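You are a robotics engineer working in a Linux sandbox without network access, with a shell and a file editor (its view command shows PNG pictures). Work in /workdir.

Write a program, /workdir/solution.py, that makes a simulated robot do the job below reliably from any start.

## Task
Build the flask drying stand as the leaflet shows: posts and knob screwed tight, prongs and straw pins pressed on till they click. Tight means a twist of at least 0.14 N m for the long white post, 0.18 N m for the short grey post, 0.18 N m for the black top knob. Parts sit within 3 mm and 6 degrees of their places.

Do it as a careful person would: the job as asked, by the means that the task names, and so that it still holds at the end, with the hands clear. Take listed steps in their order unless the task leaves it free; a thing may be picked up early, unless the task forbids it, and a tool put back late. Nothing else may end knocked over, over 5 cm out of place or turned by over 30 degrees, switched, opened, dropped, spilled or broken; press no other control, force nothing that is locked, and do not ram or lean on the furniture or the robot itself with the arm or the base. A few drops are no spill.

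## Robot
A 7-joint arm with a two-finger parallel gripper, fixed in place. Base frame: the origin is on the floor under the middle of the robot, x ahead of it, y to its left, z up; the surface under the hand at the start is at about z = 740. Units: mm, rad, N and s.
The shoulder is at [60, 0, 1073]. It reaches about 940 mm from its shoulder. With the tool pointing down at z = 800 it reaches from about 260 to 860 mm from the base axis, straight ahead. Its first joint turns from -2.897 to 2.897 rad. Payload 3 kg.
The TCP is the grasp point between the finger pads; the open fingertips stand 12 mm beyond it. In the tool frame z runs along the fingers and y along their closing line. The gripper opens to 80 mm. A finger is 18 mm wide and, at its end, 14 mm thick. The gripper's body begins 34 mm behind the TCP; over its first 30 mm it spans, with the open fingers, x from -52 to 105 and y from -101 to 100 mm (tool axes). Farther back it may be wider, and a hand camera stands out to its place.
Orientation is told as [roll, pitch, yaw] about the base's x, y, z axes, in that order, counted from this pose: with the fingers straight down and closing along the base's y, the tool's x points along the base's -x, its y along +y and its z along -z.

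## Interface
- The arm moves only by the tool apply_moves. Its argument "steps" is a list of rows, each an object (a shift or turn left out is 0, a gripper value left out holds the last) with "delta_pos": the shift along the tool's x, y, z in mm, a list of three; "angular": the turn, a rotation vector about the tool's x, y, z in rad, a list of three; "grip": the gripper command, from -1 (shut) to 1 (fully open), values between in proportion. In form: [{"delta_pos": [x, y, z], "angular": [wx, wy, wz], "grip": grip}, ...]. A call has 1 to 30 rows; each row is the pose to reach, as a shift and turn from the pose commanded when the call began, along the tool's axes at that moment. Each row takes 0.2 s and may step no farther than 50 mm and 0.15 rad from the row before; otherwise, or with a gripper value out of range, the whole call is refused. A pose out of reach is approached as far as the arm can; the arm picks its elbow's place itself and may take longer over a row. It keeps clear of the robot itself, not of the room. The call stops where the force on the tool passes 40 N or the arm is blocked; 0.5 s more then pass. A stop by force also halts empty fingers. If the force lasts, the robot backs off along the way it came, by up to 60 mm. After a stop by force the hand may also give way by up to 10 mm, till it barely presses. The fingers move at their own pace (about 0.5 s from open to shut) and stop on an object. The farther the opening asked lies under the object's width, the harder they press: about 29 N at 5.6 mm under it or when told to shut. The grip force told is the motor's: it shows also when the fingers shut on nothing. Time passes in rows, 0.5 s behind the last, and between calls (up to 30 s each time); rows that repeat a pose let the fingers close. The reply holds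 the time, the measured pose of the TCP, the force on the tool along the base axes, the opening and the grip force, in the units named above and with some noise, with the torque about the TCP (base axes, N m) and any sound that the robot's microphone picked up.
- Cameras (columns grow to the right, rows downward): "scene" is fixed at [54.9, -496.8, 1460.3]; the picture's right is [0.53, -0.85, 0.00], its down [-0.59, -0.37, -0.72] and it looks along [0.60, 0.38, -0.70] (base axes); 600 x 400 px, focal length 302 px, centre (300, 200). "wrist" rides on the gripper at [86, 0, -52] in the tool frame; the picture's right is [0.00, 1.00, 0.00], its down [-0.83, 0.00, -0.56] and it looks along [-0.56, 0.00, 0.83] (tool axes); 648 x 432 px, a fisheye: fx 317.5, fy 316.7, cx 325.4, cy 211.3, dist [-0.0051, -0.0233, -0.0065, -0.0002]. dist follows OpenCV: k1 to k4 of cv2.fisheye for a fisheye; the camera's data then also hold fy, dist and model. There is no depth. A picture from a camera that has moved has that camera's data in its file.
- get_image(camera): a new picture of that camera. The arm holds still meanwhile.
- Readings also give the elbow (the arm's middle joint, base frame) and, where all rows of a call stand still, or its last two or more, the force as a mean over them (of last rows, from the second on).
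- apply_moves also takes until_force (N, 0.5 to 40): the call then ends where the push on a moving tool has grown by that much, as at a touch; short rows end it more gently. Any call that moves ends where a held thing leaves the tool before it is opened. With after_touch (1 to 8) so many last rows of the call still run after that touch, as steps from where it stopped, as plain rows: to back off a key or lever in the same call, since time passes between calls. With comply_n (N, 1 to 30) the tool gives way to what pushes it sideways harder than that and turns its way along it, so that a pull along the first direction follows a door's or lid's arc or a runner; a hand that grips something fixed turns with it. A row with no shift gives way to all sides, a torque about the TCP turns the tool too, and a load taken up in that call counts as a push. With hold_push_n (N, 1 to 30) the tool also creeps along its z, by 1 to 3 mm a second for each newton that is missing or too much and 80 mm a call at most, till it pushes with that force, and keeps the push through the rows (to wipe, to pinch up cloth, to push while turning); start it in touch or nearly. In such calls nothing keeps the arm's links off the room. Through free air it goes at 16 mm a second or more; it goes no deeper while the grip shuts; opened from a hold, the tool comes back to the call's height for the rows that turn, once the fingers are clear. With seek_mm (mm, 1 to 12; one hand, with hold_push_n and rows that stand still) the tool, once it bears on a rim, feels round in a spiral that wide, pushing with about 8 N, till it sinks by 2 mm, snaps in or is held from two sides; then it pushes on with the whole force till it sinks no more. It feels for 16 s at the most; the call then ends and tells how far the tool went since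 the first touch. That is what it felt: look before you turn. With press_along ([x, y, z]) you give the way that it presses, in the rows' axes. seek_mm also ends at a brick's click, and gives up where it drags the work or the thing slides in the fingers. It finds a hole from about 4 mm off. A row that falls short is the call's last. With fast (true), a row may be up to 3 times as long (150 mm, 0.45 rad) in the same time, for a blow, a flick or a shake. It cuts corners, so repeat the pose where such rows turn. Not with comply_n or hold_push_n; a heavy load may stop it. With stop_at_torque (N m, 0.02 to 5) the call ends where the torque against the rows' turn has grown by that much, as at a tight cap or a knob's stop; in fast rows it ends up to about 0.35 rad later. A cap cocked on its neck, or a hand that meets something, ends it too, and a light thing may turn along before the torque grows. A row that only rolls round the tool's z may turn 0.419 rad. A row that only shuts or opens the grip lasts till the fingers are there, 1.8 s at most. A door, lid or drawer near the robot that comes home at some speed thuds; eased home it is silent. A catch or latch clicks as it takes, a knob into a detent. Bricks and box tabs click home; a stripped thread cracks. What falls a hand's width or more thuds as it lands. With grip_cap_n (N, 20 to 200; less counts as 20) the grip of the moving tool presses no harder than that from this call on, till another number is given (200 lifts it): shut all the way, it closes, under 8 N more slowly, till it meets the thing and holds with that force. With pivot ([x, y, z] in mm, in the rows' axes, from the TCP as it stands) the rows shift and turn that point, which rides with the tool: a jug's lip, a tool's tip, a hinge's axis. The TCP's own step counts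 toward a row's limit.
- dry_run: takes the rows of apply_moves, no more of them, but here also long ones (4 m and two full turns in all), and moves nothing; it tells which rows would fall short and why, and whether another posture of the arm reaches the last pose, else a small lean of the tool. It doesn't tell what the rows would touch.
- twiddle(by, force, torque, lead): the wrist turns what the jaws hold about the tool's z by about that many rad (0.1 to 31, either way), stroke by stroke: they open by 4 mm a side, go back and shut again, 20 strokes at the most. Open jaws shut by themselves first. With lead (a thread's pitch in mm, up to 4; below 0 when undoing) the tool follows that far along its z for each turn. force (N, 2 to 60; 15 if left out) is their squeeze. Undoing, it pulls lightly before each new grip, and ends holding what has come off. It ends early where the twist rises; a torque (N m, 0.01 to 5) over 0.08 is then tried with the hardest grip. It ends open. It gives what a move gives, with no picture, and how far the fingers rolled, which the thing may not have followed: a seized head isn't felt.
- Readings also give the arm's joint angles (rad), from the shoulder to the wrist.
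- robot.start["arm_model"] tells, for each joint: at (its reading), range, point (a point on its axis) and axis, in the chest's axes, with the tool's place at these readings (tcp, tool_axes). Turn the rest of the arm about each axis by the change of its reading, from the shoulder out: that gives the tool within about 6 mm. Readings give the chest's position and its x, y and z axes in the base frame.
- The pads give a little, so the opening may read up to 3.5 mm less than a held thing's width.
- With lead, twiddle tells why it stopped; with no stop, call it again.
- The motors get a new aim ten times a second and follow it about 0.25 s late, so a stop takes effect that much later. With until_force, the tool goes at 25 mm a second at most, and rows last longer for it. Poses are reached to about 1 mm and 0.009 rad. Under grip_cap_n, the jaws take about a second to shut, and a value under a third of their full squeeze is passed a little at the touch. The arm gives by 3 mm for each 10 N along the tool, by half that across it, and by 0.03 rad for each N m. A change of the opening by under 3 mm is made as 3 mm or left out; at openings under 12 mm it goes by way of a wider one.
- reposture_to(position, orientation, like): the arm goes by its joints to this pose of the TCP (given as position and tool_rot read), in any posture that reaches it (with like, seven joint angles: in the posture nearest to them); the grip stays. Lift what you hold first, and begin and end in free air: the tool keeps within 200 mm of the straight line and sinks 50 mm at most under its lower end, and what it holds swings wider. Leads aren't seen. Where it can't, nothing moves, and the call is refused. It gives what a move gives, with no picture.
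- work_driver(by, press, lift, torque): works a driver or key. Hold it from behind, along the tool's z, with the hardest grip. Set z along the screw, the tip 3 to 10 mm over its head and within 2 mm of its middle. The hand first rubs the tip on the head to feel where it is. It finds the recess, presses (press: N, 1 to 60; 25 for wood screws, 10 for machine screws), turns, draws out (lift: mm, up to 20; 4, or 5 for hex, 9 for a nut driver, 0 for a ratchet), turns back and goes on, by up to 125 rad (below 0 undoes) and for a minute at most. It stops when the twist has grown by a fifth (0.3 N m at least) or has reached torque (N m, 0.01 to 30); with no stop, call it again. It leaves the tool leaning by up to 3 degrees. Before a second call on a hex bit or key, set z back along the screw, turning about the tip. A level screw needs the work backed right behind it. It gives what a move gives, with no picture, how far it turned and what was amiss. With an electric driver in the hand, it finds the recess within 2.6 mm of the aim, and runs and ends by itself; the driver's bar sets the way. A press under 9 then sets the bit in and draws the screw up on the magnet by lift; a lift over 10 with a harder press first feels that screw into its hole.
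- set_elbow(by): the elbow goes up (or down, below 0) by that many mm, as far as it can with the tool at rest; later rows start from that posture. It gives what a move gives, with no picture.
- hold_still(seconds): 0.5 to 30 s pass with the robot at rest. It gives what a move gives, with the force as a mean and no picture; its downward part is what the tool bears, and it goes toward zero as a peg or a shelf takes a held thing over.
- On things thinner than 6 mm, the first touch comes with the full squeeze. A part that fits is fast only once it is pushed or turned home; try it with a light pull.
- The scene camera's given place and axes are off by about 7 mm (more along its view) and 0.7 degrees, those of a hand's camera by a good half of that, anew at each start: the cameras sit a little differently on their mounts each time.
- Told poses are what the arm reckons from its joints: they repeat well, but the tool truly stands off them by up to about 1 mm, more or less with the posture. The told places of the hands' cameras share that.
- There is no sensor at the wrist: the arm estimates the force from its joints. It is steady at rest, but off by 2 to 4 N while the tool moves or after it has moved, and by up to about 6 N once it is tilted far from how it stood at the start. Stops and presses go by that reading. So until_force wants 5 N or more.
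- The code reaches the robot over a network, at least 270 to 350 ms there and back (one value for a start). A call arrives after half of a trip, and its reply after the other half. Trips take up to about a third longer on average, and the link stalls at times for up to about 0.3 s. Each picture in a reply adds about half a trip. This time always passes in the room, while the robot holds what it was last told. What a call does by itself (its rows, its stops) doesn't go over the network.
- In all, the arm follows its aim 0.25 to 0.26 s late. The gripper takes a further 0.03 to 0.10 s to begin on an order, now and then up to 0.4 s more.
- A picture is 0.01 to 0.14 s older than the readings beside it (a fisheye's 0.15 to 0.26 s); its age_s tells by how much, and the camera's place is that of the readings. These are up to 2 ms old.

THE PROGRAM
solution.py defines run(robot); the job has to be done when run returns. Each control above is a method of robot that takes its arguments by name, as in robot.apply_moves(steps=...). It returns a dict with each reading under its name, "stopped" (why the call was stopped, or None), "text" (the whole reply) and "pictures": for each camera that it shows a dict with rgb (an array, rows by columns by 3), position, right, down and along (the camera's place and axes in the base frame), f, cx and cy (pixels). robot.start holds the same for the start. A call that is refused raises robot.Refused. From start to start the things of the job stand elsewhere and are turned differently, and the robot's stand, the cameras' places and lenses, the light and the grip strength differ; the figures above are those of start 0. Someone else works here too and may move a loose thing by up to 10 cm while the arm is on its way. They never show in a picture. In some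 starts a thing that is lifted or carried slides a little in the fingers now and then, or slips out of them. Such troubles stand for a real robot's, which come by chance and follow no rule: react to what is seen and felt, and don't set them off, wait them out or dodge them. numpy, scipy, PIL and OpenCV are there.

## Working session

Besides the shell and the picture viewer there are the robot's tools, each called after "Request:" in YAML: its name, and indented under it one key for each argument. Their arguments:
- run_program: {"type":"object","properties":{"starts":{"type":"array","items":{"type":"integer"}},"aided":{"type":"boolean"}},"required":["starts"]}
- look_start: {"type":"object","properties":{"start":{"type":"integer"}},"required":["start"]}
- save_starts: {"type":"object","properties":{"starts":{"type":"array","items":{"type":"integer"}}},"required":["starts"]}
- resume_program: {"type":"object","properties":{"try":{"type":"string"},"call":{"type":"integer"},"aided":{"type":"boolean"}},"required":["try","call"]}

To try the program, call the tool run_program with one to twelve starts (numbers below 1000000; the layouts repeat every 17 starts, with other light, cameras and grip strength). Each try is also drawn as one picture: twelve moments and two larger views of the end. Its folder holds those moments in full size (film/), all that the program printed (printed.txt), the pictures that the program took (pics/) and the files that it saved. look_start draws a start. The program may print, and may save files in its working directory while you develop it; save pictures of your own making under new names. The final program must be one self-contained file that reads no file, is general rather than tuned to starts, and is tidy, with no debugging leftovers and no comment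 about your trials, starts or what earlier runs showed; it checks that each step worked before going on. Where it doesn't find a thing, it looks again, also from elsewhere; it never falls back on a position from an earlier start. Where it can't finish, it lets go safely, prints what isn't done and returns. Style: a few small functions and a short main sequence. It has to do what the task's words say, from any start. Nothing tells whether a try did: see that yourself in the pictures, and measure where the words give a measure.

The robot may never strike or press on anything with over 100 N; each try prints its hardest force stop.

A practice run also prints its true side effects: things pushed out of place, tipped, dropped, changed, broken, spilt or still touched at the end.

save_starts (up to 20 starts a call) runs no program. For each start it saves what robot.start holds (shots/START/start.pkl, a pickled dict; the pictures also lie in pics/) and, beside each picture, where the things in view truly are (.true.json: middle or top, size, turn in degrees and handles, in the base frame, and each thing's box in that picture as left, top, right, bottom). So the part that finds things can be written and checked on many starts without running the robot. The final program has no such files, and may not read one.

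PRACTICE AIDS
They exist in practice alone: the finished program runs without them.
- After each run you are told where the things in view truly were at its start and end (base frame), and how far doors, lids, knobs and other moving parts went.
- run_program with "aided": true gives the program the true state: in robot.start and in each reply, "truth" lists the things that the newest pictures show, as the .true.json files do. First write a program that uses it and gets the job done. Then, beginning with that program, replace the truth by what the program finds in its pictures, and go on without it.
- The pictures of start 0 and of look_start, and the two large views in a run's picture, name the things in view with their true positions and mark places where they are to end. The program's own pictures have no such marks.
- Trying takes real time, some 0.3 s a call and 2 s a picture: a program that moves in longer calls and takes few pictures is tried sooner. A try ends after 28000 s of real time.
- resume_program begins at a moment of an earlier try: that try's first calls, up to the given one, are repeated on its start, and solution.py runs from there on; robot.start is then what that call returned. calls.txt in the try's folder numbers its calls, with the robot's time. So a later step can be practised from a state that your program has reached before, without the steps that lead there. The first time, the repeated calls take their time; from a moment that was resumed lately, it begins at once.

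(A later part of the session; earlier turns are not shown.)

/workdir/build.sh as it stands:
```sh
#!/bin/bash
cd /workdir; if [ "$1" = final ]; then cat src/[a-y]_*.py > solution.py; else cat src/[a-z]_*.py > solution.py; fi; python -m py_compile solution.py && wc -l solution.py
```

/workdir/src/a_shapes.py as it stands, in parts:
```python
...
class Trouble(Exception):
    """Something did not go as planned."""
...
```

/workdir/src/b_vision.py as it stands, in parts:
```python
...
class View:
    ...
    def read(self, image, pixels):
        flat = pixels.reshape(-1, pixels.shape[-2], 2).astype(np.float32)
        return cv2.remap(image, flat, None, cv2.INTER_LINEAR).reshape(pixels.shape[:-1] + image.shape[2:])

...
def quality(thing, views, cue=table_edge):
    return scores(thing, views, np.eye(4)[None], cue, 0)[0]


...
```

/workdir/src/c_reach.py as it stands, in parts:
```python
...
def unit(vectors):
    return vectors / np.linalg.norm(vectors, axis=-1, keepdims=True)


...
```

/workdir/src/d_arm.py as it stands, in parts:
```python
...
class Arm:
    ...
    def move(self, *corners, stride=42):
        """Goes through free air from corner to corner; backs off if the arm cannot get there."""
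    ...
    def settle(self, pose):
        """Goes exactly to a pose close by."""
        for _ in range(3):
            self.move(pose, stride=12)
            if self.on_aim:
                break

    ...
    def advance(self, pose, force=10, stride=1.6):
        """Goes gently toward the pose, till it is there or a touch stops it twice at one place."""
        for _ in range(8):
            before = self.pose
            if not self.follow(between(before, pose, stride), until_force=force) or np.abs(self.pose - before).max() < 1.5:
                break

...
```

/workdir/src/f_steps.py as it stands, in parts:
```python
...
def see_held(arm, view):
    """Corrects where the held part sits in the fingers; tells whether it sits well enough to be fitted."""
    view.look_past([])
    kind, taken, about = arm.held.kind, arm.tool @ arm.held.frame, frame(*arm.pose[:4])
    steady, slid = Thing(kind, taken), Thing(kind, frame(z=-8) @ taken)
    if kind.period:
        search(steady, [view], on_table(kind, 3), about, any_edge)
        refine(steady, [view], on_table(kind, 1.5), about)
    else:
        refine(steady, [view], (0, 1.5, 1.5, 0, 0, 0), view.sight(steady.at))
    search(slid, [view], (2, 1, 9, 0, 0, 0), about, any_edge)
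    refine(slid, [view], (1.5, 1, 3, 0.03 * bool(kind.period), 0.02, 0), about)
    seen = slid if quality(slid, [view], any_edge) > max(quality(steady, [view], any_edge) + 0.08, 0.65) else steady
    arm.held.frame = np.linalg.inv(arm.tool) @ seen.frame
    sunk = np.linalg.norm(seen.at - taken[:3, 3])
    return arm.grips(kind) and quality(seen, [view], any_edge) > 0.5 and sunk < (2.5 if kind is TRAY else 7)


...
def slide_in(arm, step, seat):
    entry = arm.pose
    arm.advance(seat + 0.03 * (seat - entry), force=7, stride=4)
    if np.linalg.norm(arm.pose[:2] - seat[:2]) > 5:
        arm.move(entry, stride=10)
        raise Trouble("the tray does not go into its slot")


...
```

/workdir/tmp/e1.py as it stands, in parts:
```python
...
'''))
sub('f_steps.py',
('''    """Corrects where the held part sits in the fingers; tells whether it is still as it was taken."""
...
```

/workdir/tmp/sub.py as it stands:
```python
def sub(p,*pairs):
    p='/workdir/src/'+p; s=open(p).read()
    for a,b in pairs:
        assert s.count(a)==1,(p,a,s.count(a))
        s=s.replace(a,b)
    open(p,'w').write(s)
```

```bash
cd /workdir/tmp; python - <<'E'
from sub import sub
sub('f_steps.py',('quality(seen, [view], any_edge) > 0.5 and','quality(seen, [view], any_edge) > 0.35 and'))
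E
cd ..; W=200 tmp/before 031_start47 "does not go into" 20 | sed -E 's/ j \[[^]]*\]//'; W=200 tmp/lg 031_start47 "> line_up" 18 2 | sed -E 's/ j \[[^]]*\]//'
```

```text
[ 82 p 24 t 186.4] apply 2 [398.8 492.5 758.4] [ 0. -0. -2.38] F [-0. 0. -1.] Tz 0.1 w 48.3 
[ 83 p 24 t 187.7] apply 1 [398.9 492.4 758.4] [ 0. -0. -2.38] F [-0. -0. -1.] Tz 0.1 w 29.4 
[ 84 p 24 t 189.3] apply 3 [399.1 492.6 773. ] [ 0. -0. -2.38] F [-1. -1. -2.] Tz -0.3 w 29.4 
[ 84 p 24 t 189.3] < fetch -0.0007617665000188012 [-68.2 -0.04 17.46]
[ 84 p 24 t 189.3] > line_up 
[ 85 p 24 t 194.6] apply 22 [466.4 244.9 891.6] [-0. -0. 1.56] F [ 0. 1. -0.] Tz -0.11 w 29.4 
[ 86 p 24 t 198.5] apply 15 [510.8 80.2 891.6] [-0. 0. -0.] F [-1. 0. -2.] Tz -0.25 w 29.4 
[ 87 p 25 t 198.5] pic
[ 87 p 25 t 198.5] > see_held 
[ 87 p 25 t 198.5] < see_held True [-69.79 -0.39 17.46]
[ 88 p 25 t 202.1] apply 10 [509. 80. 768.] [-0. -0.01 0.01] F [-1. -0. -2.] Tz -0.06 w 29.4 
[ 89 p 26 t 202.1] pic
[ 89 p 26 t 202.1] > see_held 
[ 89 p 26 t 202.1] < see_held True [-69.93 -0.1 17.46]
[ 90 p 26 t 204.1] apply 2 [509.3 80.2 768.4] [-0. -0.01 0.01] F [-0. -0. -1.] Tz -0.06 w 29.4 
[ 90 p 26 t 204.1] < line_up [627.11 80.13 767.18 0. -0. ] [-69.93 -0.1 17.46]
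[ 90 p 26 t 204.1] < base [726.11 80.17 740. ] -0.0008
[ 91 p 26 t 206.0] apply 22 {'until_force': 7} [518.5 79.9 768.1] [-0. -0.01 0. ] F [-3. 1. -1.] Tz -0.15 w 29.4 TOUCH5 
[ 92 p 26 t 207.3] apply 22 {'until_force': 7} [518.5 80.1 768. ] [-0. -0.01 0. ] F [-3. 0. -2.] Tz -0.17 w 29.4 TOUCH2 
[ 93 p 26 t 208.6] apply 2 [509.3 79.4 767.8] [-0. -0.01 0.01] F [-1. 2. -2.] Tz -0.13 w 29.4 
[ 93 p 26 t 208.6] ! carry_out the tray does not go into its slot
[ 93 p 26 t 208.6] > recover 
[ 123 p 35 t 292.9] > line_up 
[ 124 p 35 t 297.1] apply 16 [510.8 80.1 890.4] [ 0. -0.01 0. ] F [-1. 0. -2.] Tz -0.1 w 29.4 
[ 125 p 36 t 297.1] pic
[ 125 p 36 t 297.1] > see_held 
[ 125 p 36 t 297.1] < see_held True [-66.74 0.58 17.29]
[ 126 p 36 t 300.8] apply 10 [511.7 80.5 767.3] [ 0.01 -0.01 0. ] F [-1. 0. -2.] Tz 0.04 w 29.4 
[ 127 p 37 t 300.8] pic
[ 127 p 37 t 300.8] > see_held 
[ 127 p 37 t 300.8] < see_held True [-67.52 0.49 17.29]
[ 128 p 37 t 302.7] apply 2 [510.6 80.4 768.3] [ 0.01 -0.01 -0.01] F [-0. 1. -1.] Tz 0.01 w 29.4 
[ 128 p 37 t 302.7] < line_up [629.41 80.15 767.09 -0.01 -0. ] [-67.52 0.49 17.29]
[ 128 p 37 t 302.7] < base [725.98 80.23 740. ] -0.0001
[ 129 p 37 t 308.0] apply 22 {'until_force': 7} [597.1 80.7 768.6] [ 0.01 -0. -0.01] F [-0. 0. -3.] Tz -0.05 w 29.4 
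[ 130 p 37 t 310.9] apply 9 {'until_force': 7} [629.6 80.5 768.3] [ 0. -0. -0.01] F [-4. -2. -4.] Tz 0.01 w 29.4 TOUCH9 
[ 131 p 37 t 312.3] apply 1 {'until_force': 7} [629.6 80.3 768.2] [ 0.01 -0.01 -0.01] F [-3. -1. -3.] Tz 0.02 w 29.4 TOUCH1 
[ 132 p 37 t 313.6] apply 1 [629.7 80.4 768.3] [ 0.01 -0.01 -0.01] F [-2. -1. -3.] Tz -0.06 w 48.6 
[ 133 p 37 t 315.2] apply 4 [629.7 81.3 823.5] [ 0.01 -0.01 -0.01] F [-1. 1. -2.] Tz -0.07 w 48.6 
[ 134 p 38 t 315.2] pic
[ 134 p 38 t 315.2] > carry_out (1, 'long white post')
```

```bash
cd /workdir/tmp; python - <<'E'
from sub import sub
sub('f_steps.py',('''    entry = arm.pose
    arm.advance(seat + 0.03 * (seat - entry), force=7, stride=4)
    if np.linalg.norm(arm.pose[:2] - seat[:2]) > 5:
        arm.move(entry, stride=10)
        raise Trouble("the tray does not go into its slot")
''','''    """Pushes the tray into its slot; where it catches, tries again a little to each side."""
    way = np.r_[seat[:2] - arm.pose[:2], 0, 0, 0]
    across = unit(np.array([-way[1], way[0]]))
    for side, up in ((0, 0), (1.2, 0), (-1.2, 0), (0, -1.2), (0, 1.2)):
        aim = seat + np.r_[side * across, up, 0, 0]
        arm.settle(aim - way)
        arm.advance(aim + 0.03 * way, force=7, stride=4)
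        if np.linalg.norm(arm.pose[:2] - aim[:2]) < 5:
            return
        arm.move(aim - way, stride=10)
    raise Trouble("the tray does not go into its slot")
'''))
E
cd ..; ./build.sh; cat tmp/o1.txt tmp/o2.txt | awk '$3!=$4 || $NF!="[]"'; wc -l tmp/o1.txt; grep -c repos runs/031*/log.txt | tr '\n' ' '; python - <<'E'
import re,glob
# torque-stop / turn summary and engage retries
for f in sorted(glob.glob('/workdir/runs/031_*/log.txt')):
    L=open(f).read().split('> engage')[1:]
    print(f[14:25],[sum('until_force' in l for l in b.split('> carry_out')[0].split('\n')) for b in L], re.findall(r'cpu (\d+)',open(f).read()))
E
```

```text
1341 solution.py
13 tmp/o1.txt
runs/031_start40/log.txt:0 runs/031_start42/log.txt:0 runs/031_start43/log.txt:0 runs/031_start44/log.txt:0 runs/031_start45/log.txt:0 runs/031_start46/log.txt:0 runs/031_start47/log.txt:1 runs/031_start48/log.txt:0 runs/031_start49/log.txt:0 runs/031_start50/log.txt:0 runs/031_start52/log.txt:1 runs/031_start53/log.txt:0 031_start40 [1, 2, 1, 2, 6, 1, 2, 2, 1, 1, 1, 1, 4, 1, 3, 4] ['66']
031_start42 [2, 2, 1, 2, 3, 1, 4, 2, 1, 1, 1, 1, 1, 5, 2, 1] ['70']
031_start43 [2, 4, 2, 2, 2, 1, 2, 1, 1, 1, 1, 1, 3, 1, 4, 3] ['68']
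031_start44 [2, 2, 1, 2, 2, 1, 2, 2, 1, 1, 1, 1, 1, 1, 1, 1] ['169']
031_start45 [2, 2, 2, 2, 2, 1, 2, 2, 1, 1, 1, 1, 3, 4, 1, 1] ['179']
031_start46 [2, 2, 2, 2, 2, 2, 2, 1, 1, 1, 1, 1, 1, 2, 1, 1] ['58']
031_start47 [2, 2, 1] ['1387']
031_start48 [1, 2, 2, 2, 4, 1, 4, 3, 1, 1, 1, 1, 1, 2, 2, 1] ['59']
031_start49 [2, 2, 2, 2, 2, 1, 2, 2, 1, 1, 1, 1, 6, 2, 1, 2] ['194']
031_start50 [2, 2, 2, 2, 2, 1, 2, 2, 1, 1, 1, 1, 1, 2, 1, 1] ['67']
031_start52 [1, 2, 2, 2, 2, 1, 2, 2, 1, 1, 1, 1, 1, 1, 1, 1] ['89']
031_start53 [2, 2, 1, 2, 2, 1, 2, 3, 1, 1, 1, 1, 1, 1, 3, 1] ['133']
```

Request:
run_program:
  starts: [54,55,56,57,58,59,60,61,62,63,64,65]

```text
start 54: the program ran to its end; ended at 1189 s after 673 calls; force stops 0; side effects: none; picture: runs/032_start54/film.png
truly, at the start (base frame, mm): white drip tray middle [405.0, 295.0, 750.0], turned -160.0 degrees; green prong tip middle [675.0, 394.0, 752.0], turned -154.0 degrees; green prong tip middle [851.0, 114.0, 752.0], turned -88.0 degrees; green prong tip middle [671.0, -416.0, 752.0], turned -147.0 degrees; green prong tip middle [536.0, -224.0, 752.0], turned 88.0 degrees; brush cup middle [823.0, 305.0, 776.0], turned -51.0 degrees; green lid dish middle [499.0, -88.0, 750.0], turned 103.0 degrees; seal hanger middle [754.0, -335.0, 750.0], turned -108.0 degrees; flask prong middle [656.0, 259.0, 809.0], turned 161.0 degrees; flask prong middle [634.0, 468.0, 809.0], turned -152.0 degrees; flask prong middle [732.0, -223.0, 809.0], turned 166.0 degrees; flask prong middle [616.0, -360.0, 809.0], turned 94.0 degrees; straw pin middle [856.0, 59.0, 790.0], turned -89.0 degrees; straw pin middle [762.0, 257.0, 790.0], turned -87.0 degrees; long white post middle [884.0, -311.0,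 795.0], turned 157.0 degrees; short grey post middle [591.0, -174.0, 782.0], turned -67.0 degrees
truly, at the end (base frame, mm): white drip tray middle [684.0, -19.0, 758.0], turned -90.0 degrees; green prong tip middle [680.0, 92.0, 918.0], turned -179.0 degrees; green prong tip middle [771.0, 92.0, 918.0], turned -18.0 degrees; green prong tip middle [680.0, -132.0, 918.0], turned -124.0 degrees; green prong tip middle [771.0, -132.0, 918.0], turned 52.0 degrees; brush cup middle [675.0, -20.0, 814.0], turned -115.0 degrees; green lid dish middle [766.0, -20.0, 866.0], turned 104.0 degrees; seal hanger middle [772.0, -10.0, 938.0], turned 147.0 degrees; flask prong middle [770.0, 92.0, 848.0], turned -167.0 degrees; flask prong middle [680.0, 92.0, 848.0], turned 146.0 degrees; flask prong middle [770.0, -132.0, 848.0], turned -106.0 degrees; flask prong middle [680.0, -132.0, 848.0], turned 146.0 degrees; straw pin middle [667.0, 36.0, 828.0], turned -142.0 degrees; straw pin middle [667.0, -76.0, 828.0], turned -63.0 degrees; long white post middle [765.0, -20.0, 833.0], turned -154.0 degrees; short grey post middle [765.0, -20.0, 918.0], turned -74.0 degrees
Setback: the lid dish is not where it was.
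The stand is built.

start 55: the program ran to its end; ended at 1150 s after 653 calls; force stops 0; side effects: none; picture: runs/032_start55/film.png
truly, at the start (base frame, mm): white drip tray middle [512.0, 102.0, 750.0], turned 118.0 degrees; green prong tip middle [718.0, 263.0, 752.0], turned -140.0 degrees; green prong tip middle [652.0, 280.0, 752.0], turned -82.0 degrees; green prong tip middle [762.0, -231.0, 752.0], turned -114.0 degrees; green prong tip middle [506.0, -143.0, 752.0], turned 90.0 degrees; brush cup middle [703.0, 373.0, 776.0], turned 17.0 degrees; green lid dish middle [359.0, -363.0, 750.0], turned 134.0 degrees; seal hanger middle [580.0, -377.0, 750.0], turned 30.0 degrees; flask prong middle [564.0, -39.0, 809.0], turned -3.0 degrees; flask prong middle [797.0, 275.0, 809.0], turned -78.0 degrees; flask prong middle [643.0, -233.0, 809.0], turned 159.0 degrees; flask prong middle [599.0, -147.0, 809.0], turned 89.0 degrees; straw pin middle [667.0, 232.0, 790.0], turned -85.0 degrees; straw pin middle [727.0, 208.0, 790.0], turned -101.0 degrees; long white post middle [561.0, -284.0, 795.0], turned -126.0 degrees; short grey post middle [356.0, -164.0, 782.0], turned -34.0 degrees
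truly, at the end (base frame, mm): white drip tray middle [684.0, -19.0, 758.0], turned -90.0 degrees; green prong tip middle [771.0, 92.0, 918.0], turned -105.0 degrees; green prong tip middle [681.0, 92.0, 918.0], turned -99.0 degrees; green prong tip middle [770.0, -132.0, 918.0], turned -86.0 degrees; green prong tip middle [681.0, -132.0, 918.0], turned 96.0 degrees; brush cup middle [675.0, -20.0, 814.0], turned -15.0 degrees; green lid dish middle [766.0, -20.0, 866.0], turned 173.0 degrees; seal hanger middle [771.0, -30.0, 938.0], turned 30.0 degrees; flask prong middle [681.0, 92.0, 848.0], turned -9.0 degrees; flask prong middle [771.0, 92.0, 848.0], turned -42.0 degrees; flask prong middle [770.0, -132.0, 848.0], turned -110.0 degrees; flask prong middle [680.0, -132.0, 848.0], turned 113.0 degrees; straw pin middle [668.0, 36.0, 828.0], turned -152.0 degrees; straw pin middle [668.0, -76.0, 828.0], turned -74.0 degrees; long white post middle [766.0, -20.0, 833.0], turned -138.0 degrees; short grey post middle [766.0, -20.0, 918.0], turned -42.0 degrees
The stand is built.

start 56: the program ran to its end; ended at 1368 s after 743 calls; force stops 0; side effects: none; picture: runs/032_start56/film.png
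truly, at the start (base frame, mm): white drip tray middle [432.0, 73.0, 750.0], turned 102.0 degrees; green prong tip middle [660.0, 100.0, 752.0], turned 4.0 degrees; green prong tip middle [578.0, -39.0, 752.0], turned -6.0 degrees; green prong tip middle [623.0, -614.0, 752.0], turned 10.0 degrees; green prong tip middle [419.0, -359.0, 752.0], turned 168.0 degrees; brush cup middle [520.0, 272.0, 776.0], turned 27.0 degrees; green lid dish middle [524.0, -283.0, 750.0], turned -83.0 degrees; seal hanger middle [836.0, -423.0, 750.0], turned 95.0 degrees; flask prong middle [563.0, 24.0, 809.0], turned 164.0 degrees; flask prong middle [581.0, 93.0, 809.0], turned 97.0 degrees; flask prong middle [847.0, -178.0, 809.0], turned 57.0 degrees; flask prong middle [599.0, -451.0, 809.0], turned -45.0 degrees; straw pin middle [779.0, 71.0, 790.0], turned -56.0 degrees; straw pin middle [686.0, 202.0, 790.0], turned -58.0 degrees; long white post middle [764.0, -520.0, 795.0], turned -114.0 degrees; short grey post middle [592.0, -147.0, 782.0], turned 164.0 degrees
truly, at the end (base frame, mm): white drip tray middle [684.0, -120.0, 758.0], turned -90.0 degrees; green prong tip middle [770.0, -232.0, 918.0], turned 24.0 degrees; green prong tip middle [770.0, -8.0, 918.0], turned 59.0 degrees; green prong tip middle [680.0, -8.0, 918.0], turned -61.0 degrees; green prong tip middle [680.0, -232.0, 918.0], turned -167.0 degrees; brush cup middle [676.0, -120.0, 814.0], turned -15.0 degrees; green lid dish middle [765.0, -119.0, 866.0], turned -70.0 degrees; seal hanger middle [771.0, -109.0, 938.0], turned 151.0 degrees; flask prong middle [770.0, -8.0, 848.0], turned -139.0 degrees; flask prong middle [680.0, -8.0, 848.0], turned 24.0 degrees; flask prong middle [770.0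, -232.0, 848.0], turned -148.0 degrees; flask prong middle [680.0, -232.0, 848.0], turned 14.0 degrees; straw pin middle [667.0, -176.0, 828.0], turned -18.0 degrees; straw pin middle [667.0, -64.0, 828.0], turned -100.0 degrees; long white post middle [765.0, -120.0, 833.0], turned 63.0 degrees; short grey post middle [765.0, -120.0, 918.0], turned 136.0 degrees
Setback: the lid dish is not where it was.
The stand is built.

start 57: the program ran to its end; ended at 1358 s after 771 calls; force stops 0; side effects: none; picture: runs/032_start57/film.png
truly, at the start (base frame, mm): white drip tray middle [557.0, 88.0, 750.0], turned 35.0 degrees; green prong tip middle [534.0, 332.0, 752.0], turned -91.0 degrees; green prong tip middle [550.0, 272.0, 752.0], turned 81.0 degrees; green prong tip middle [640.0, -69.0, 752.0], turned -140.0 degrees; green prong tip middle [533.0, -36.0, 752.0], turned 135.0 degrees; brush cup middle [654.0, 229.0, 776.0], turned -136.0 degrees; green lid dish middle [619.0, -240.0, 750.0], turned -93.0 degrees; seal hanger middle [468.0, -155.0, 750.0], turned 84.0 degrees; flask prong middle [635.0, 405.0, 809.0], turned 126.0 degrees; flask prong middle [916.0, 269.0, 809.0], turned 95.0 degrees; flask prong middle [608.0, -138.0, 809.0], turned 13.0 degrees; flask prong middle [835.0, -373.0, 809.0], turned -4.0 degrees; straw pin middle [846.0, 151.0, 790.0], turned -72.0 degrees; straw pin middle [851.0, 237.0, 790.0], turned -93.0 degrees; long white post middle [615.0, -420.0, 795.0], turned -40.0 degrees; short grey post middle [510.0, -372.0, 782.0], turned -150.0 degrees
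truly, at the end (base frame, mm): white drip tray middle [734.0, -71.0, 758.0], turned -90.0 degrees; green prong tip middle [731.0, 42.0, 918.0], turned -124.0 degrees; green prong tip middle [730.0, -182.0, 918.0], turned -2.0 degrees; green prong tip middle [821.0, 42.0, 918.0], turned 160.0 degrees; green prong tip middle [821.0, -182.0, 918.0], turned -144.0 degrees; brush cup middle [726.0, -70.0, 814.0], turned -164.0 degrees; green lid dish middle [816.0, -70.0, 866.0], turned -105.0 degrees; seal hanger middle [822.0, -60.0, 938.0], turned 152.0 degrees; flask prong middle [821.0, 42.0, 848.0], turned 14.0 degrees; flask prong middle [731.0, 42.0, 848.0], turned 82.0 degrees; flask prong middle [730.0, -182.0, 848.0], turned 41.0 degrees; flask prong middle [820.0, -182.0, 848.0], turned -42.0 degrees; straw pin middle [718.0, -126.0, 828.0], turned 150.0 degrees; straw pin middle [718.0, -14.0, 828.0], turned -159.0 degrees; long white post middle [816.0, -70.0, 833.0], turned -58.0 degrees; short grey post middle [816.0, -70.0, 918.0], turned -146.0 degrees
The stand is built.

start 58: the program ran to its end; ended at 1121 s after 638 calls; force stops 0; side effects: none; picture: runs/032_start58/film.png
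truly, at the start (base frame, mm): white drip tray middle [409.0, 186.0, 750.0], turned -19.0 degrees; green prong tip middle [626.0, 291.0, 752.0], turned -43.0 degrees; green prong tip middle [799.0, 182.0, 752.0], turned 20.0 degrees; green prong tip middle [480.0, -223.0, 752.0], turned -38.0 degrees; green prong tip middle [538.0, -144.0, 752.0], turned 36.0 degrees; brush cup middle [814.0, 271.0, 776.0], turned 39.0 degrees; green lid dish middle [538.0, -25.0, 750.0], turned -66.0 degrees; seal hanger middle [564.0, -377.0, 750.0], turned 162.0 degrees; flask prong middle [700.0, 240.0, 809.0], turned 111.0 degrees; flask prong middle [941.0, 190.0, 809.0], turned 102.0 degrees; flask prong middle [808.0, -439.0, 809.0], turned 22.0 degrees; flask prong middle [613.0, -511.0, 809.0], turned -173.0 degrees; straw pin middle [666.0, 124.0, 790.0], turned -111.0 degrees; straw pin middle [589.0, 93.0, 790.0], turned -97.0 degrees; long white post middle [413.0, -432.0, 795.0], turned -101.0 degrees; short grey post middle [747.0, -315.0, 782.0], turned 53.0 degrees
truly, at the end (base frame, mm): white drip tray middle [684.0, -120.0, 758.0], turned -90.0 degrees; green prong tip middle [680.0, -8.0, 918.0], turned -61.0 degrees; green prong tip middle [771.0, -8.0, 918.0], turned -34.0 degrees; green prong tip middle [771.0, -232.0, 918.0], turned -68.0 degrees; green prong tip middle [681.0, -232.0, 918.0], turned 23.0 degrees; brush cup middle [675.0, -119.0, 814.0], turned 38.0 degrees; green lid dish middle [766.0, -119.0, 866.0], turned -83.0 degrees; seal hanger middle [771.0, -129.0, 938.0], turned 30.0 degrees; flask prong middle [770.0, -7.0, 848.0], turned 150.0 degrees; flask prong middle [680.0, -8.0, 848.0], turned 81.0 degrees; flask prong middle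 [771.0, -231.0, 848.0], turned 174.0 degrees; flask prong middle [681.0, -232.0, 848.0], turned -113.0 degrees; straw pin middle [667.0, -64.0, 828.0], turned 179.0 degrees; straw pin middle [668.0, -176.0, 828.0], turned -62.0 degrees; long white post middle [766.0, -119.0, 833.0], turned -59.0 degrees; short grey post middle [766.0, -119.0, 918.0], turned 89.0 degrees
The stand is built.

start 59: the program ran to its end; ended at 1137 s after 642 calls; force stops 0; side effects: none; picture: runs/032_start59/film.png
truly, at the start (base frame, mm): white drip tray middle [432.0, 141.0, 750.0], turned 68.0 degrees; green prong tip middle [693.0, 272.0, 752.0], turned 66.0 degrees; green prong tip middle [593.0, 458.0, 752.0], turned -8.0 degrees; green prong tip middle [554.0, -6.0, 752.0], turned -79.0 degrees; green prong tip middle [442.0, -45.0, 752.0], turned -87.0 degrees; brush cup middle [594.0, 363.0, 776.0], turned -86.0 degrees; green lid dish middle [555.0, -145.0, 750.0], turned -90.0 degrees; seal hanger middle [812.0, -329.0, 750.0], turned 69.0 degrees; flask prong middle [916.0, 308.0, 809.0], turned 107.0 degrees; flask prong middle [844.0, 336.0, 809.0], turned 1.0 degrees; flask prong middle [747.0, -202.0, 809.0], turned -92.0 degrees; flask prong middle [467.0, -184.0, 809.0], turned -64.0 degrees; straw pin middle [591.0, 253.0, 790.0], turned -97.0 degrees; straw pin middle [622.0, 301.0, 790.0], turned -95.0 degrees; long white post middle [523.0, -320.0, 795.0], turned -111.0 degrees; short grey post middle [716.0, -409.0, 782.0], turned -30.0 degrees
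truly, at the end (base frame, mm): white drip tray middle [682.0, 80.0, 758.0], turned -90.0 degrees; green prong tip middle [771.0, 192.0, 918.0], turned -11.0 degrees; green prong tip middle [681.0, 192.0, 918.0], turned -31.0 degrees; green prong tip middle [771.0, -32.0, 918.0], turned -40.0 degrees; green prong tip middle [680.0, -32.0, 918.0], turned -70.0 degrees; brush cup middle [676.0, 80.0, 814.0], turned -63.0 degrees; green lid dish middle [766.0, 80.0, 866.0], turned -68.0 degrees; seal hanger middle [754.0, 79.0, 938.0], turned -90.0 degrees; flask prong middle [681.0, 192.0, 848.0], turned -125.0 degrees; flask prong middle [771.0, 192.0, 848.0], turned -127.0 degrees; flask prong middle [770.0, -32.0, 848.0], turned 2.0 degrees; flask prong middle [680.0, -32.0, 848.0], turned -26.0 degrees; straw pin middle [668.0, 24.0, 828.0], turned -82.0 degrees; straw pin middle [668.0, 136.0, 828.0], turned -172.0 degrees; long white post middle [766.0, 80.0, 833.0], turned -70.0 degrees; short grey post middle [766.0, 80.0, 918.0], turned 60.0 degrees
Setback: the short grey post slipped out of the fingers.
The stand is built.

start 60: the program ran to its end; ended at 1058 s after 594 calls; force stops 0; side effects: none; picture: runs/032_start60/film.png
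truly, at the start (base frame, mm): white drip tray middle [503.0, -12.0, 750.0], turned -76.0 degrees; green prong tip middle [715.0, 208.0, 752.0], turned -42.0 degrees; green prong tip middle [863.0, 26.0, 752.0], turned 60.0 degrees; green prong tip middle [643.0, -421.0, 752.0], turned 92.0 degrees; brush cup middle [699.0, 311.0, 776.0], turned -162.0 degrees; green lid dish middle [722.0, -564.0, 750.0], turned 37.0 degrees; seal hanger middle [462.0, -549.0, 750.0], turned 10.0 degrees; flask prong middle [431.0, 154.0, 809.0], turned -15.0 degrees; flask prong middle [841.0, 129.0, 809.0], turned -30.0 degrees; flask prong middle [711.0, -431.0, 809.0], turned 17.0 degrees; flask prong middle [475.0, -335.0, 809.0], turned 16.0 degrees; straw pin middle [761.0, 107.0, 790.0], turned -96.0 degrees; straw pin middle [714.0, 149.0, 790.0], turned -121.0 degrees; long white post middle [644.0, -305.0, 795.0], turned 5.0 degrees; short grey post middle [551.0, -240.0, 782.0], turned -133.0 degrees; black top knob middle [758.0, -330.0, 751.0], turned 139.0 degrees
truly, at the end (base frame, mm): white drip tray middle [684.0, -119.0, 758.0], turned -90.0 degrees; green prong tip middle [715.0, 208.0, 752.0], turned -42.0 degrees; green prong tip middle [624.0, 123.0, 752.0], turned -139.0 degrees; green prong tip middle [790.0, -401.0, 752.0], turned 168.0 degrees; green prong tip middle [643.0, -421.0, 752.0], turned 92.0 degrees; brush cup middle [675.0, -119.0, 814.0], turned 61.0 degrees; green lid dish middle [766.0, -119.0, 866.0], turned 157.0 degrees; seal hanger middle [772.0, -129.0, 938.0], turned 29.0 degrees; flask prong middle [765.0, 123.0, 809.0], turned -15.0 degrees; flask prong middle [770.0, -7.0, 848.0], turned 18.0 degrees; flask prong middle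 [771.0, -231.0, 848.0], turned -10.0 degrees; flask prong middle [681.0, -231.0, 848.0], turned 73.0 degrees; straw pin middle [668.0, -175.0, 828.0], turned -37.0 degrees; straw pin middle [667.0, -64.0, 828.0], turned 179.0 degrees; long white post middle [766.0, -119.0, 833.0], turned 23.0 degrees; short grey post middle [766.0, -119.0, 918.0], turned -161.0 degrees
Stopped: 32 is not a number from 1 to 30.
Not done: flask prong, prong tip, prong tip, prong tip, prong tip.

start 61: the program ran to its end; ended at 1274 s after 692 calls; force stops 0; side effects: none; picture: runs/032_start61/film.png
truly, at the start (base frame, mm): white drip tray middle [466.0, 69.0, 750.0], turned -172.0 degrees; green prong tip middle [798.0, 91.0, 752.0], turned 66.0 degrees; green prong tip middle [594.0, -208.0, 752.0], turned -169.0 degrees; green prong tip middle [562.0, -288.0, 752.0], turned -11.0 degrees; green prong tip middle [787.0, -504.0, 752.0], turned -13.0 degrees; brush cup middle [856.0, -24.0, 776.0], turned -107.0 degrees; green lid dish middle [486.0, -422.0, 750.0], turned -44.0 degrees; seal hanger middle [656.0, -520.0, 750.0], turned -6.0 degrees; flask prong middle [668.0, 123.0, 809.0], turned -156.0 degrees; flask prong middle [800.0, 216.0, 809.0], turned 146.0 degrees; flask prong middle [906.0, -275.0, 809.0], turned 65.0 degrees; flask prong middle [640.0, -618.0, 809.0], turned 114.0 degrees; straw pin middle [763.0, -2.0, 790.0], turned -73.0 degrees; straw pin middle [803.0, 45.0, 790.0], turned -92.0 degrees; long white post middle [817.0, -427.0, 795.0], turned -83.0 degrees; short grey post middle [609.0, -118.0, 782.0], turned 23.0 degrees
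truly, at the end (base frame, mm): white drip tray middle [731.0, -222.0, 758.0], turned -90.0 degrees; green prong tip middle [821.0, -110.0, 918.0], turned 21.0 degrees; green prong tip middle [729.0, -333.0, 918.0], turned 126.0 degrees; green prong tip middle [819.0, -334.0, 918.0], turned 43.0 degrees; green prong tip middle [731.0, -109.0, 918.0], turned -6.0 degrees; brush cup middle [725.0, -221.0, 814.0], turned -84.0 degrees; green lid dish middle [815.0, -222.0, 866.0], turned -29.0 degrees; seal hanger middle [821.0, -232.0, 938.0], turned 28.0 degrees; flask prong middle [730.0, -333.0, 848.0], turned -153.0 degrees; flask prong middle [731.0, -109.0, 848.0], turned 112.0 degrees; flask prong middle [821.0, -110.0, 848.0], turned 154.0 degrees; flask prong middle [820.0, -334.0, 848.0], turned -172.0 degrees; straw pin middle [717.0, -277.0, 828.0], turned 163.0 degrees; straw pin middle [718.0, -165.0, 828.0], turned -142.0 degrees; long white post middle [815.0, -222.0, 833.0], turned 130.0 degrees; short grey post middle [815.0, -222.0, 918.0], turned -19.0 degrees
Setback: the lid dish is not where it was.
The stand is built.

start 62: the program ran to its end; ended at 1232 s after 685 calls; force stops 0; side effects: none; picture: runs/032_start62/film.png
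truly, at the start (base frame, mm): white drip tray middle [479.0, 337.0, 750.0], turned 104.0 degrees; green prong tip middle [586.0, 186.0, 752.0], turned -24.0 degrees; green prong tip middle [781.0, 303.0, 752.0], turned 133.0 degrees; green prong tip middle [730.0, -415.0, 752.0], turned -158.0 degrees; green prong tip middle [845.0, -252.0, 752.0], turned -123.0 degrees; brush cup middle [526.0, 74.0, 776.0], turned -170.0 degrees; green lid dish middle [545.0, -156.0, 750.0], turned 106.0 degrees; seal hanger middle [573.0, -530.0, 750.0], turned -105.0 degrees; flask prong middle [588.0, -50.0, 809.0], turned -99.0 degrees; flask prong middle [851.0, 361.0, 809.0], turned -23.0 degrees; flask prong middle [841.0, -354.0, 809.0], turned 119.0 degrees; flask prong middle [487.0, -305.0, 809.0], turned 1.0 degrees; straw pin middle [853.0, 81.0, 790.0], turned -57.0 degrees; straw pin middle [635.0, 286.0, 790.0], turned -121.0 degrees; long white post middle [651.0, -340.0, 795.0], turned -72.0 degrees; short grey post middle [859.0, -31.0, 782.0], turned -152.0 degrees
truly, at the end (base frame, mm): white drip tray middle [684.0, -21.0, 758.0], turned -90.0 degrees; green prong tip middle [771.0, 91.0, 918.0], turned 44.0 degrees; green prong tip middle [680.0, 91.0, 918.0], turned 117.0 degrees; green prong tip middle [680.0, -132.0, 918.0], turned -140.0 degrees; green prong tip middle [770.0, -133.0, 918.0], turned -136.0 degrees; brush cup middle [675.0, -20.0, 814.0], turned 169.0 degrees; green lid dish middle [765.0, -20.0, 866.0], turned 113.0 degrees; seal hanger middle [772.0, -31.0, 938.0], turned 30.0 degrees; flask prong middle [681.0, 92.0, 848.0], turned -116.0 degrees; flask prong middle [771.0, 91.0, 848.0], turned -140.0 degrees; flask prong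 middle [770.0, -133.0, 848.0], turned -86.0 degrees; flask prong middle [680.0, -132.0, 848.0], turned 56.0 degrees; straw pin middle [667.0, -76.0, 828.0], turned -23.0 degrees; straw pin middle [667.0, 36.0, 828.0], turned 168.0 degrees; long white post middle [765.0, -21.0, 833.0], turned -44.0 degrees; short grey post middle [765.0, -21.0, 918.0], turned -154.0 degrees
Setback: the drip tray is not where it was.
The stand is built.

start 63: the program ran to its end; ended at 1214 s after 661 calls; force stops 0; side effects: none; picture: runs/032_start63/film.png
truly, at the start (base frame, mm): white drip tray middle [406.0, 0.0, 750.0], turned -9.0 degrees; green prong tip middle [529.0, 244.0, 752.0], turned 124.0 degrees; green prong tip middle [576.0, 262.0, 752.0], turned -164.0 degrees; green prong tip middle [865.0, -248.0, 752.0], turned -109.0 degrees; green prong tip middle [535.0, -277.0, 752.0], turned -104.0 degrees; brush cup middle [438.0, 403.0, 776.0], turned 156.0 degrees; green lid dish middle [563.0, -148.0, 750.0], turned -105.0 degrees; seal hanger middle [380.0, -273.0, 750.0], turned -110.0 degrees; flask prong middle [592.0, 386.0, 809.0], turned -57.0 degrees; flask prong middle [849.0, 272.0, 809.0], turned 43.0 degrees; flask prong middle [785.0, -221.0, 809.0], turned 120.0 degrees; flask prong middle [749.0, -300.0, 809.0], turned -120.0 degrees; straw pin middle [636.0, 273.0, 790.0], turned -86.0 degrees; straw pin middle [697.0, 403.0, 790.0], turned -115.0 degrees; long white post middle [735.0, -154.0, 795.0], turned 52.0 degrees; short grey post middle [552.0, 101.0, 782.0], turned 8.0 degrees
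truly, at the end (base frame, mm): white drip tray middle [684.0, 81.0, 758.0], turned -90.0 degrees; green prong tip middle [680.0, 193.0, 918.0], turned 114.0 degrees; green prong tip middle [770.0, 193.0, 918.0], turned -106.0 degrees; green prong tip middle [771.0, -31.0, 918.0], turned 69.0 degrees; green prong tip middle [681.0, -31.0, 918.0], turned -67.0 degrees; brush cup middle [675.0, 80.0, 814.0], turned 107.0 degrees; green lid dish middle [766.0, 81.0, 866.0], turned -92.0 degrees; seal hanger middle [754.0, 81.0, 938.0], turned -90.0 degrees; flask prong middle [680.0, 193.0, 848.0], turned -106.0 degrees; flask prong middle [770.0, 193.0, 848.0], turned -50.0 degrees; flask prong middle [771.0, -31.0, 848.0], turned 175.0 degrees; flask prong middle [681.0, -31.0, 848.0], turned -82.0 degrees; straw pin middle [668.0, 25.0, 828.0], turned -87.0 degrees; straw pin middle [667.0, 137.0, 828.0], turned 152.0 degrees; long white post middle [765.0, 81.0, 833.0], turned -29.0 degrees; short grey post middle [765.0, 81.0, 918.0], turned -27.0 degrees
Setback: the top knob is not where it was.
The stand is built.

start 64: the program ran to its end; ended at 1605 s after 743 calls; force stops 0; side effects: none; picture: runs/032_start64/film.png
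truly, at the start (base frame, mm): white drip tray middle [357.0, 454.0, 750.0], turned 133.0 degrees; green prong tip middle [604.0, 57.0, 752.0], turned 149.0 degrees; green prong tip middle [627.0, 337.0, 752.0], turned -63.0 degrees; green prong tip middle [747.0, -104.0, 752.0], turned -69.0 degrees; green prong tip middle [553.0, -264.0, 752.0], turned -32.0 degrees; brush cup middle [565.0, 531.0, 776.0], turned -121.0 degrees; green lid dish middle [478.0, 147.0, 750.0], turned 163.0 degrees; seal hanger middle [534.0, -375.0, 750.0], turned 10.0 degrees; flask prong middle [807.0, 368.0, 809.0], turned -168.0 degrees; flask prong middle [771.0, 288.0, 809.0], turned 45.0 degrees; flask prong middle [680.0, -170.0, 809.0], turned -80.0 degrees; flask prong middle [593.0, -82.0, 809.0], turned -99.0 degrees; straw pin middle [603.0, 231.0, 790.0], turned -94.0 degrees; straw pin middle [853.0, 298.0, 790.0], turned -86.0 degrees; long white post middle [854.0, 6.0, 795.0], turned 26.0 degrees; short grey post middle [832.0, -381.0, 782.0], turned -99.0 degrees
truly, at the end (base frame, mm): white drip tray middle [684.0, 81.0, 758.0], turned -90.0 degrees; green prong tip middle [551.0, -162.0, 752.0], turned -118.0 degrees; green prong tip middle [627.0, 337.0, 752.0], turned -63.0 degrees; green prong tip middle [747.0, -104.0, 752.0], turned -69.0 degrees; green prong tip middle [553.0, -264.0, 752.0], turned -32.0 degrees; brush cup middle [675.0, 81.0, 814.0], turned -165.0 degrees; green lid dish middle [765.0, 81.0, 866.0], turned 143.0 degrees; seal hanger middle [771.0, 91.0, 938.0], turned 151.0 degrees; flask prong middle [747.0, 444.0, 751.0], turned -141.0 degrees; flask prong middle [624.0, 434.0, 809.0], turned 60.0 degrees; flask prong middle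 [771.0, -31.0, 848.0], turned 12.0 degrees; flask prong middle [593.0, -82.0, 809.0], turned -99.0 degrees; straw pin middle [667.0, 25.0, 828.0], turned -63.0 degrees; straw pin middle [668.0, 137.0, 828.0], turned -121.0 degrees; long white post middle [766.0, 81.0, 833.0], turned 32.0 degrees; short grey post middle [766.0, 81.0, 918.0], turned 168.0 degrees
Setback: the lid dish slipped out of the fingers.
Setback: the tray does not go into its slot.
Setback: the drip tray slid in the fingers.
Setback: the brush cup is not where it was.
Setback: the flask prong slipped out of the fingers.
Setback: the flask prong cannot be reached.
Setback: the flask prong cannot be reached.
Setback: the flask prong cannot be reached.
Setback: the flask prong cannot be reached.
Not done: flask prong, flask prong, flask prong, prong tip, prong tip, prong tip, prong tip.

start 65: the program ran to its end; ended at 1311 s after 717 calls; force stops 0; side effects: none; picture: runs/032_start65/film.png
truly, at the start (base frame, mm): white drip tray middle [486.0, 339.0, 750.0], turned 179.0 degrees; green prong tip middle [626.0, 313.0, 752.0], turned 158.0 degrees; green prong tip middle [534.0, 100.0, 752.0], turned 5.0 degrees; green prong tip middle [597.0, -391.0, 752.0], turned -71.0 degrees; green prong tip middle [506.0, -249.0, 752.0], turned 77.0 degrees; brush cup middle [774.0, 315.0, 776.0], turned 12.0 degrees; green lid dish middle [714.0, -393.0, 750.0], turned -30.0 degrees; seal hanger middle [465.0, -63.0, 750.0], turned 14.0 degrees; flask prong middle [400.0, 115.0, 809.0], turned 113.0 degrees; flask prong middle [597.0, 202.0, 809.0], turned 166.0 degrees; flask prong middle [857.0, -126.0, 809.0], turned -177.0 degrees; flask prong middle [872.0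, -391.0, 809.0], turned -156.0 degrees; straw pin middle [649.0, 203.0, 790.0], turned -119.0 degrees; straw pin middle [810.0, 200.0, 790.0], turned -120.0 degrees; long white post middle [614.0, -274.0, 795.0], turned 79.0 degrees; short grey post middle [725.0, -268.0, 782.0], turned -171.0 degrees
truly, at the end (base frame, mm): white drip tray middle [684.0, -19.0, 758.0], turned -90.0 degrees; green prong tip middle [680.0, 92.0, 918.0], turned 153.0 degrees; green prong tip middle [771.0, 92.0, 918.0], turned 34.0 degrees; green prong tip middle [680.0, -132.0, 918.0], turned -47.0 degrees; green prong tip middle [770.0, -132.0, 918.0], turned 45.0 degrees; brush cup middle [675.0, -20.0, 814.0], turned 16.0 degrees; green lid dish middle [766.0, -20.0, 866.0], turned 2.0 degrees; seal hanger middle [771.0, -30.0, 938.0], turned 29.0 degrees; flask prong middle [680.0, -132.0, 848.0], turned 152.0 degrees; flask prong middle [771.0, 92.0, 848.0], turned -158.0 degrees; flask prong middle [770.0, -132.0, 848.0], turned -10.0 degrees; flask prong middle [681.0, 92.0, 848.0], turned -129.0 degrees; straw pin middle [667.0, -76.0, 828.0], turned 102.0 degrees; straw pin middle [667.0, 36.0, 828.0], turned 178.0 degrees; long white post middle [765.0, -20.0, 833.0], turned 104.0 degrees; short grey post middle [765.0, -20.0, 918.0], turned -168.0 degrees
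Setback: the drip tray slipped out of the fingers.
Setback: the flask prong slipped out of the fingers.
Setback: the flask prong slipped out of the fingers.
The stand is built.
```

```bash
cd /workdir; tail -42 runs/032_start60/log.txt | sed -E 's/ +/ /g; s/array//g; s/ j \[[^]]*\]//; s/stopped in row ([0-9]+): the force on the tool changed.*as the tool got/TOUCH\1/' | cut -c1-170 | head -34
```

```text
[ 557 p 89 t 993.3] apply 2 [678.3 -7.9 914.2] [ 0. 0.01 -0.36] F [ 1. 0. -1.] Tz 0.08 w 11.2 
[ 558 p 89 t 994.6] apply 2 [678.4 -6.1 914.4] [ 0. 0.01 -0.36] F [1. 1. 0.] Tz 0.1 w 11.2 
[ 559 p 89 t 996.7] apply 11 {'until_force': 10} [678.9 -6.4 912.6] [ 0. 0.01 -0.36] F [-0. -1. 2.] Tz 0.19 w 11.2 TOUCH6 
[ 560 p 89 t 998.8] apply 10 {'until_force': 10} [679. -5.7 912.6] [-0. 0. -0.36] F [ 0. -0. -0.] Tz 0.1 w 11.2 TOUCH6 
[ 561 p 89 t1000.1] apply 2 [679.2 -5.5 914.6] [-0. 0. -0.36] F [ 1. -0. -2.] Tz 0.18 w 11.2 
[ 562 p 89 t1001.3] apply 2 [681.2 -7.8 914.1] [-0. 0. -0.36] F [ 0. 1. -1.] Tz 0.14 w 11.2 
[ 563 p 89 t1003.5] apply 11 {'until_force': 10} [681.9 -7.4 912.3] [-0. 0. -0.36] F [1. 0. 0.] Tz 0.05 w 11.2 TOUCH7 
[ 564 p 89 t1005.4] apply 10 {'until_force': 10} [681.7 -7.9 912.3] [ 0.01 0. -0.35] F [ 1. -1. 1.] Tz 0.14 w 11.2 TOUCH5 
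[ 565 p 89 t1006.7] apply 2 [680.7 -7.2 914.7] [ 0.01 0. -0.35] F [ 1. -0. -1.] Tz 0.13 w 11.2 
[ 566 p 89 t1008.0] apply 2 [679.9 -3.6 914.7] [ 0.01 0. -0.35] F [ 2. -1. 1.] Tz 0.04 w 11.2 
[ 567 p 89 t1010.2] apply 12 {'until_force': 10} [680.8 -3. 912.3] [ 0.01 0. -0.35] F [ 1. -0. 1.] Tz 0.08 w 11.2 TOUCH7 
[ 568 p 89 t1012.3] apply 10 {'until_force': 10} [681.3 -3.5 912.3] [ 0. -0.01 -0.34] F [ 1. -1. 0.] Tz 0.1 w 11.2 TOUCH5 
[ 569 p 89 t1013.7] apply 3 [680.4 -2.4 914.7] [-0. 0.01 -0.36] F [ 1. -0. -1.] Tz 0.05 w 11.2 
[ 570 p 89 t1015.0] apply 2 [677.9 -9.2 915.5] [-0. 0.01 -0.36] F [ 1. 1. -0.] Tz 0.15 w 11.2 
[ 571 p 89 t1017.3] apply 12 {'until_force': 10} [677.9 -9.7 912.4] [-0. 0.01 -0.36] F [ 0. -1. -1.] Tz 0.04 w 11.2 TOUCH7 
[ 572 p 89 t1019.2] apply 10 {'until_force': 10} [677.9 -10.8 912.4] [ 0. 0.02 -0.36] F [1. 0. 0.] Tz 0.2 w 11.2 TOUCH5 
[ 573 p 89 t1020.7] apply 3 [676.6 -10.6 914.5] [ 0. 0.02 -0.36] F [ 0. -0. -1.] Tz 0.16 w 11.2 
[ 574 p 89 t1021.9] apply 2 [682. -5.7 914.6] [ 0. 0.02 -0.36] F [ 1. -0. -1.] Tz 0.14 w 11.2 
[ 575 p 89 t1024.1] apply 12 {'until_force': 10} [682.1 -5.3 912.5] [-0. 0.03 -0.36] F [ 0. -1. 0.] Tz 0.15 w 11.2 TOUCH7 
[ 576 p 89 t1026.1] apply 10 {'until_force': 10} [681.9 -5.2 912.4] [ 0. 0.02 -0.36] F [ 1. -0. -0.] Tz 0.21 w 11.2 TOUCH6 
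[ 577 p 89 t1027.4] apply 2 [680.5 -4.6 914.6] [ 0. 0.02 -0.36] F [0. 0. 1.] Tz 0.02 w 11.2 
[ 578 p 89 t1028.6] apply 2 [677.3 -4.8 914.8] [-0. 0.01 -0.36] F [ 0. -1. -2.] Tz 0.21 w 11.2 
[ 579 p 89 t1031.9] apply 12 {'until_force': 10} [677.2 -4.2 898.2] [-0. 0.01 -0.36] F [ 0. -0. 2.] Tz 0.17 w 11.2 
[ 580 p 89 t1033.5] apply 4 {'hold_push_n': 16} [678.7 -5. 898.2] [-0. 0.01 -0.36] F [ 0. -1. 15.] Tz 0.13 w 11.2 
[ 581 p 89 t1034.6] apply 1 [677.3 -4.9 898.1] [-0. 0. -0.36] F [ 2. -1. 3.] Tz 0.15 w 11.2 
[ 582 p 89 t1036.3] apply 4 {'hold_push_n': 22} [679.7 -4.8 898. ] [-0. 0. -0.36] F [ 1. -0. 21.] Tz 0.12 w 11.2 
[ 583 p 89 t1037.3] apply 1 [677.7 -5.4 898.1] [ 0. 0. -0.36] F [ 3. -0. 3.] Tz 0.11 w 11.2 
[ 584 p 89 t1039.0] apply 4 {'hold_push_n': 28} [679.7 -5.1 894.7] [-0. -0. -0.36] F [ 1. -2. 21.] Tz 0.2 w 11.1 
[ 585 p 89 t1040.0] apply 1 [676.7 -5.3 894.7] [-0. 0.01 -0.36] F [ 0. -2. 0.] Tz 0.16 w 11.2 
[ 585 p 89 t1040.0] > recover 
[ 586 p 89 t1042.1] apply 4 [677.2 -4.5 949.6] [ 0. 0.02 -0.36] F [ 1. -0. -2.] Tz 0.08 w 11.2 
[ 586 p 89 t1042.1] > set_aside 
[ 587 p 89 t1045.7] apply 13 [768.4 125. 889.9] [0.01 0. 0.52] F [ 0. -0. -1.] Tz 0.09 w 11.2 
[ 588 p 90 t1045.7] pic
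```

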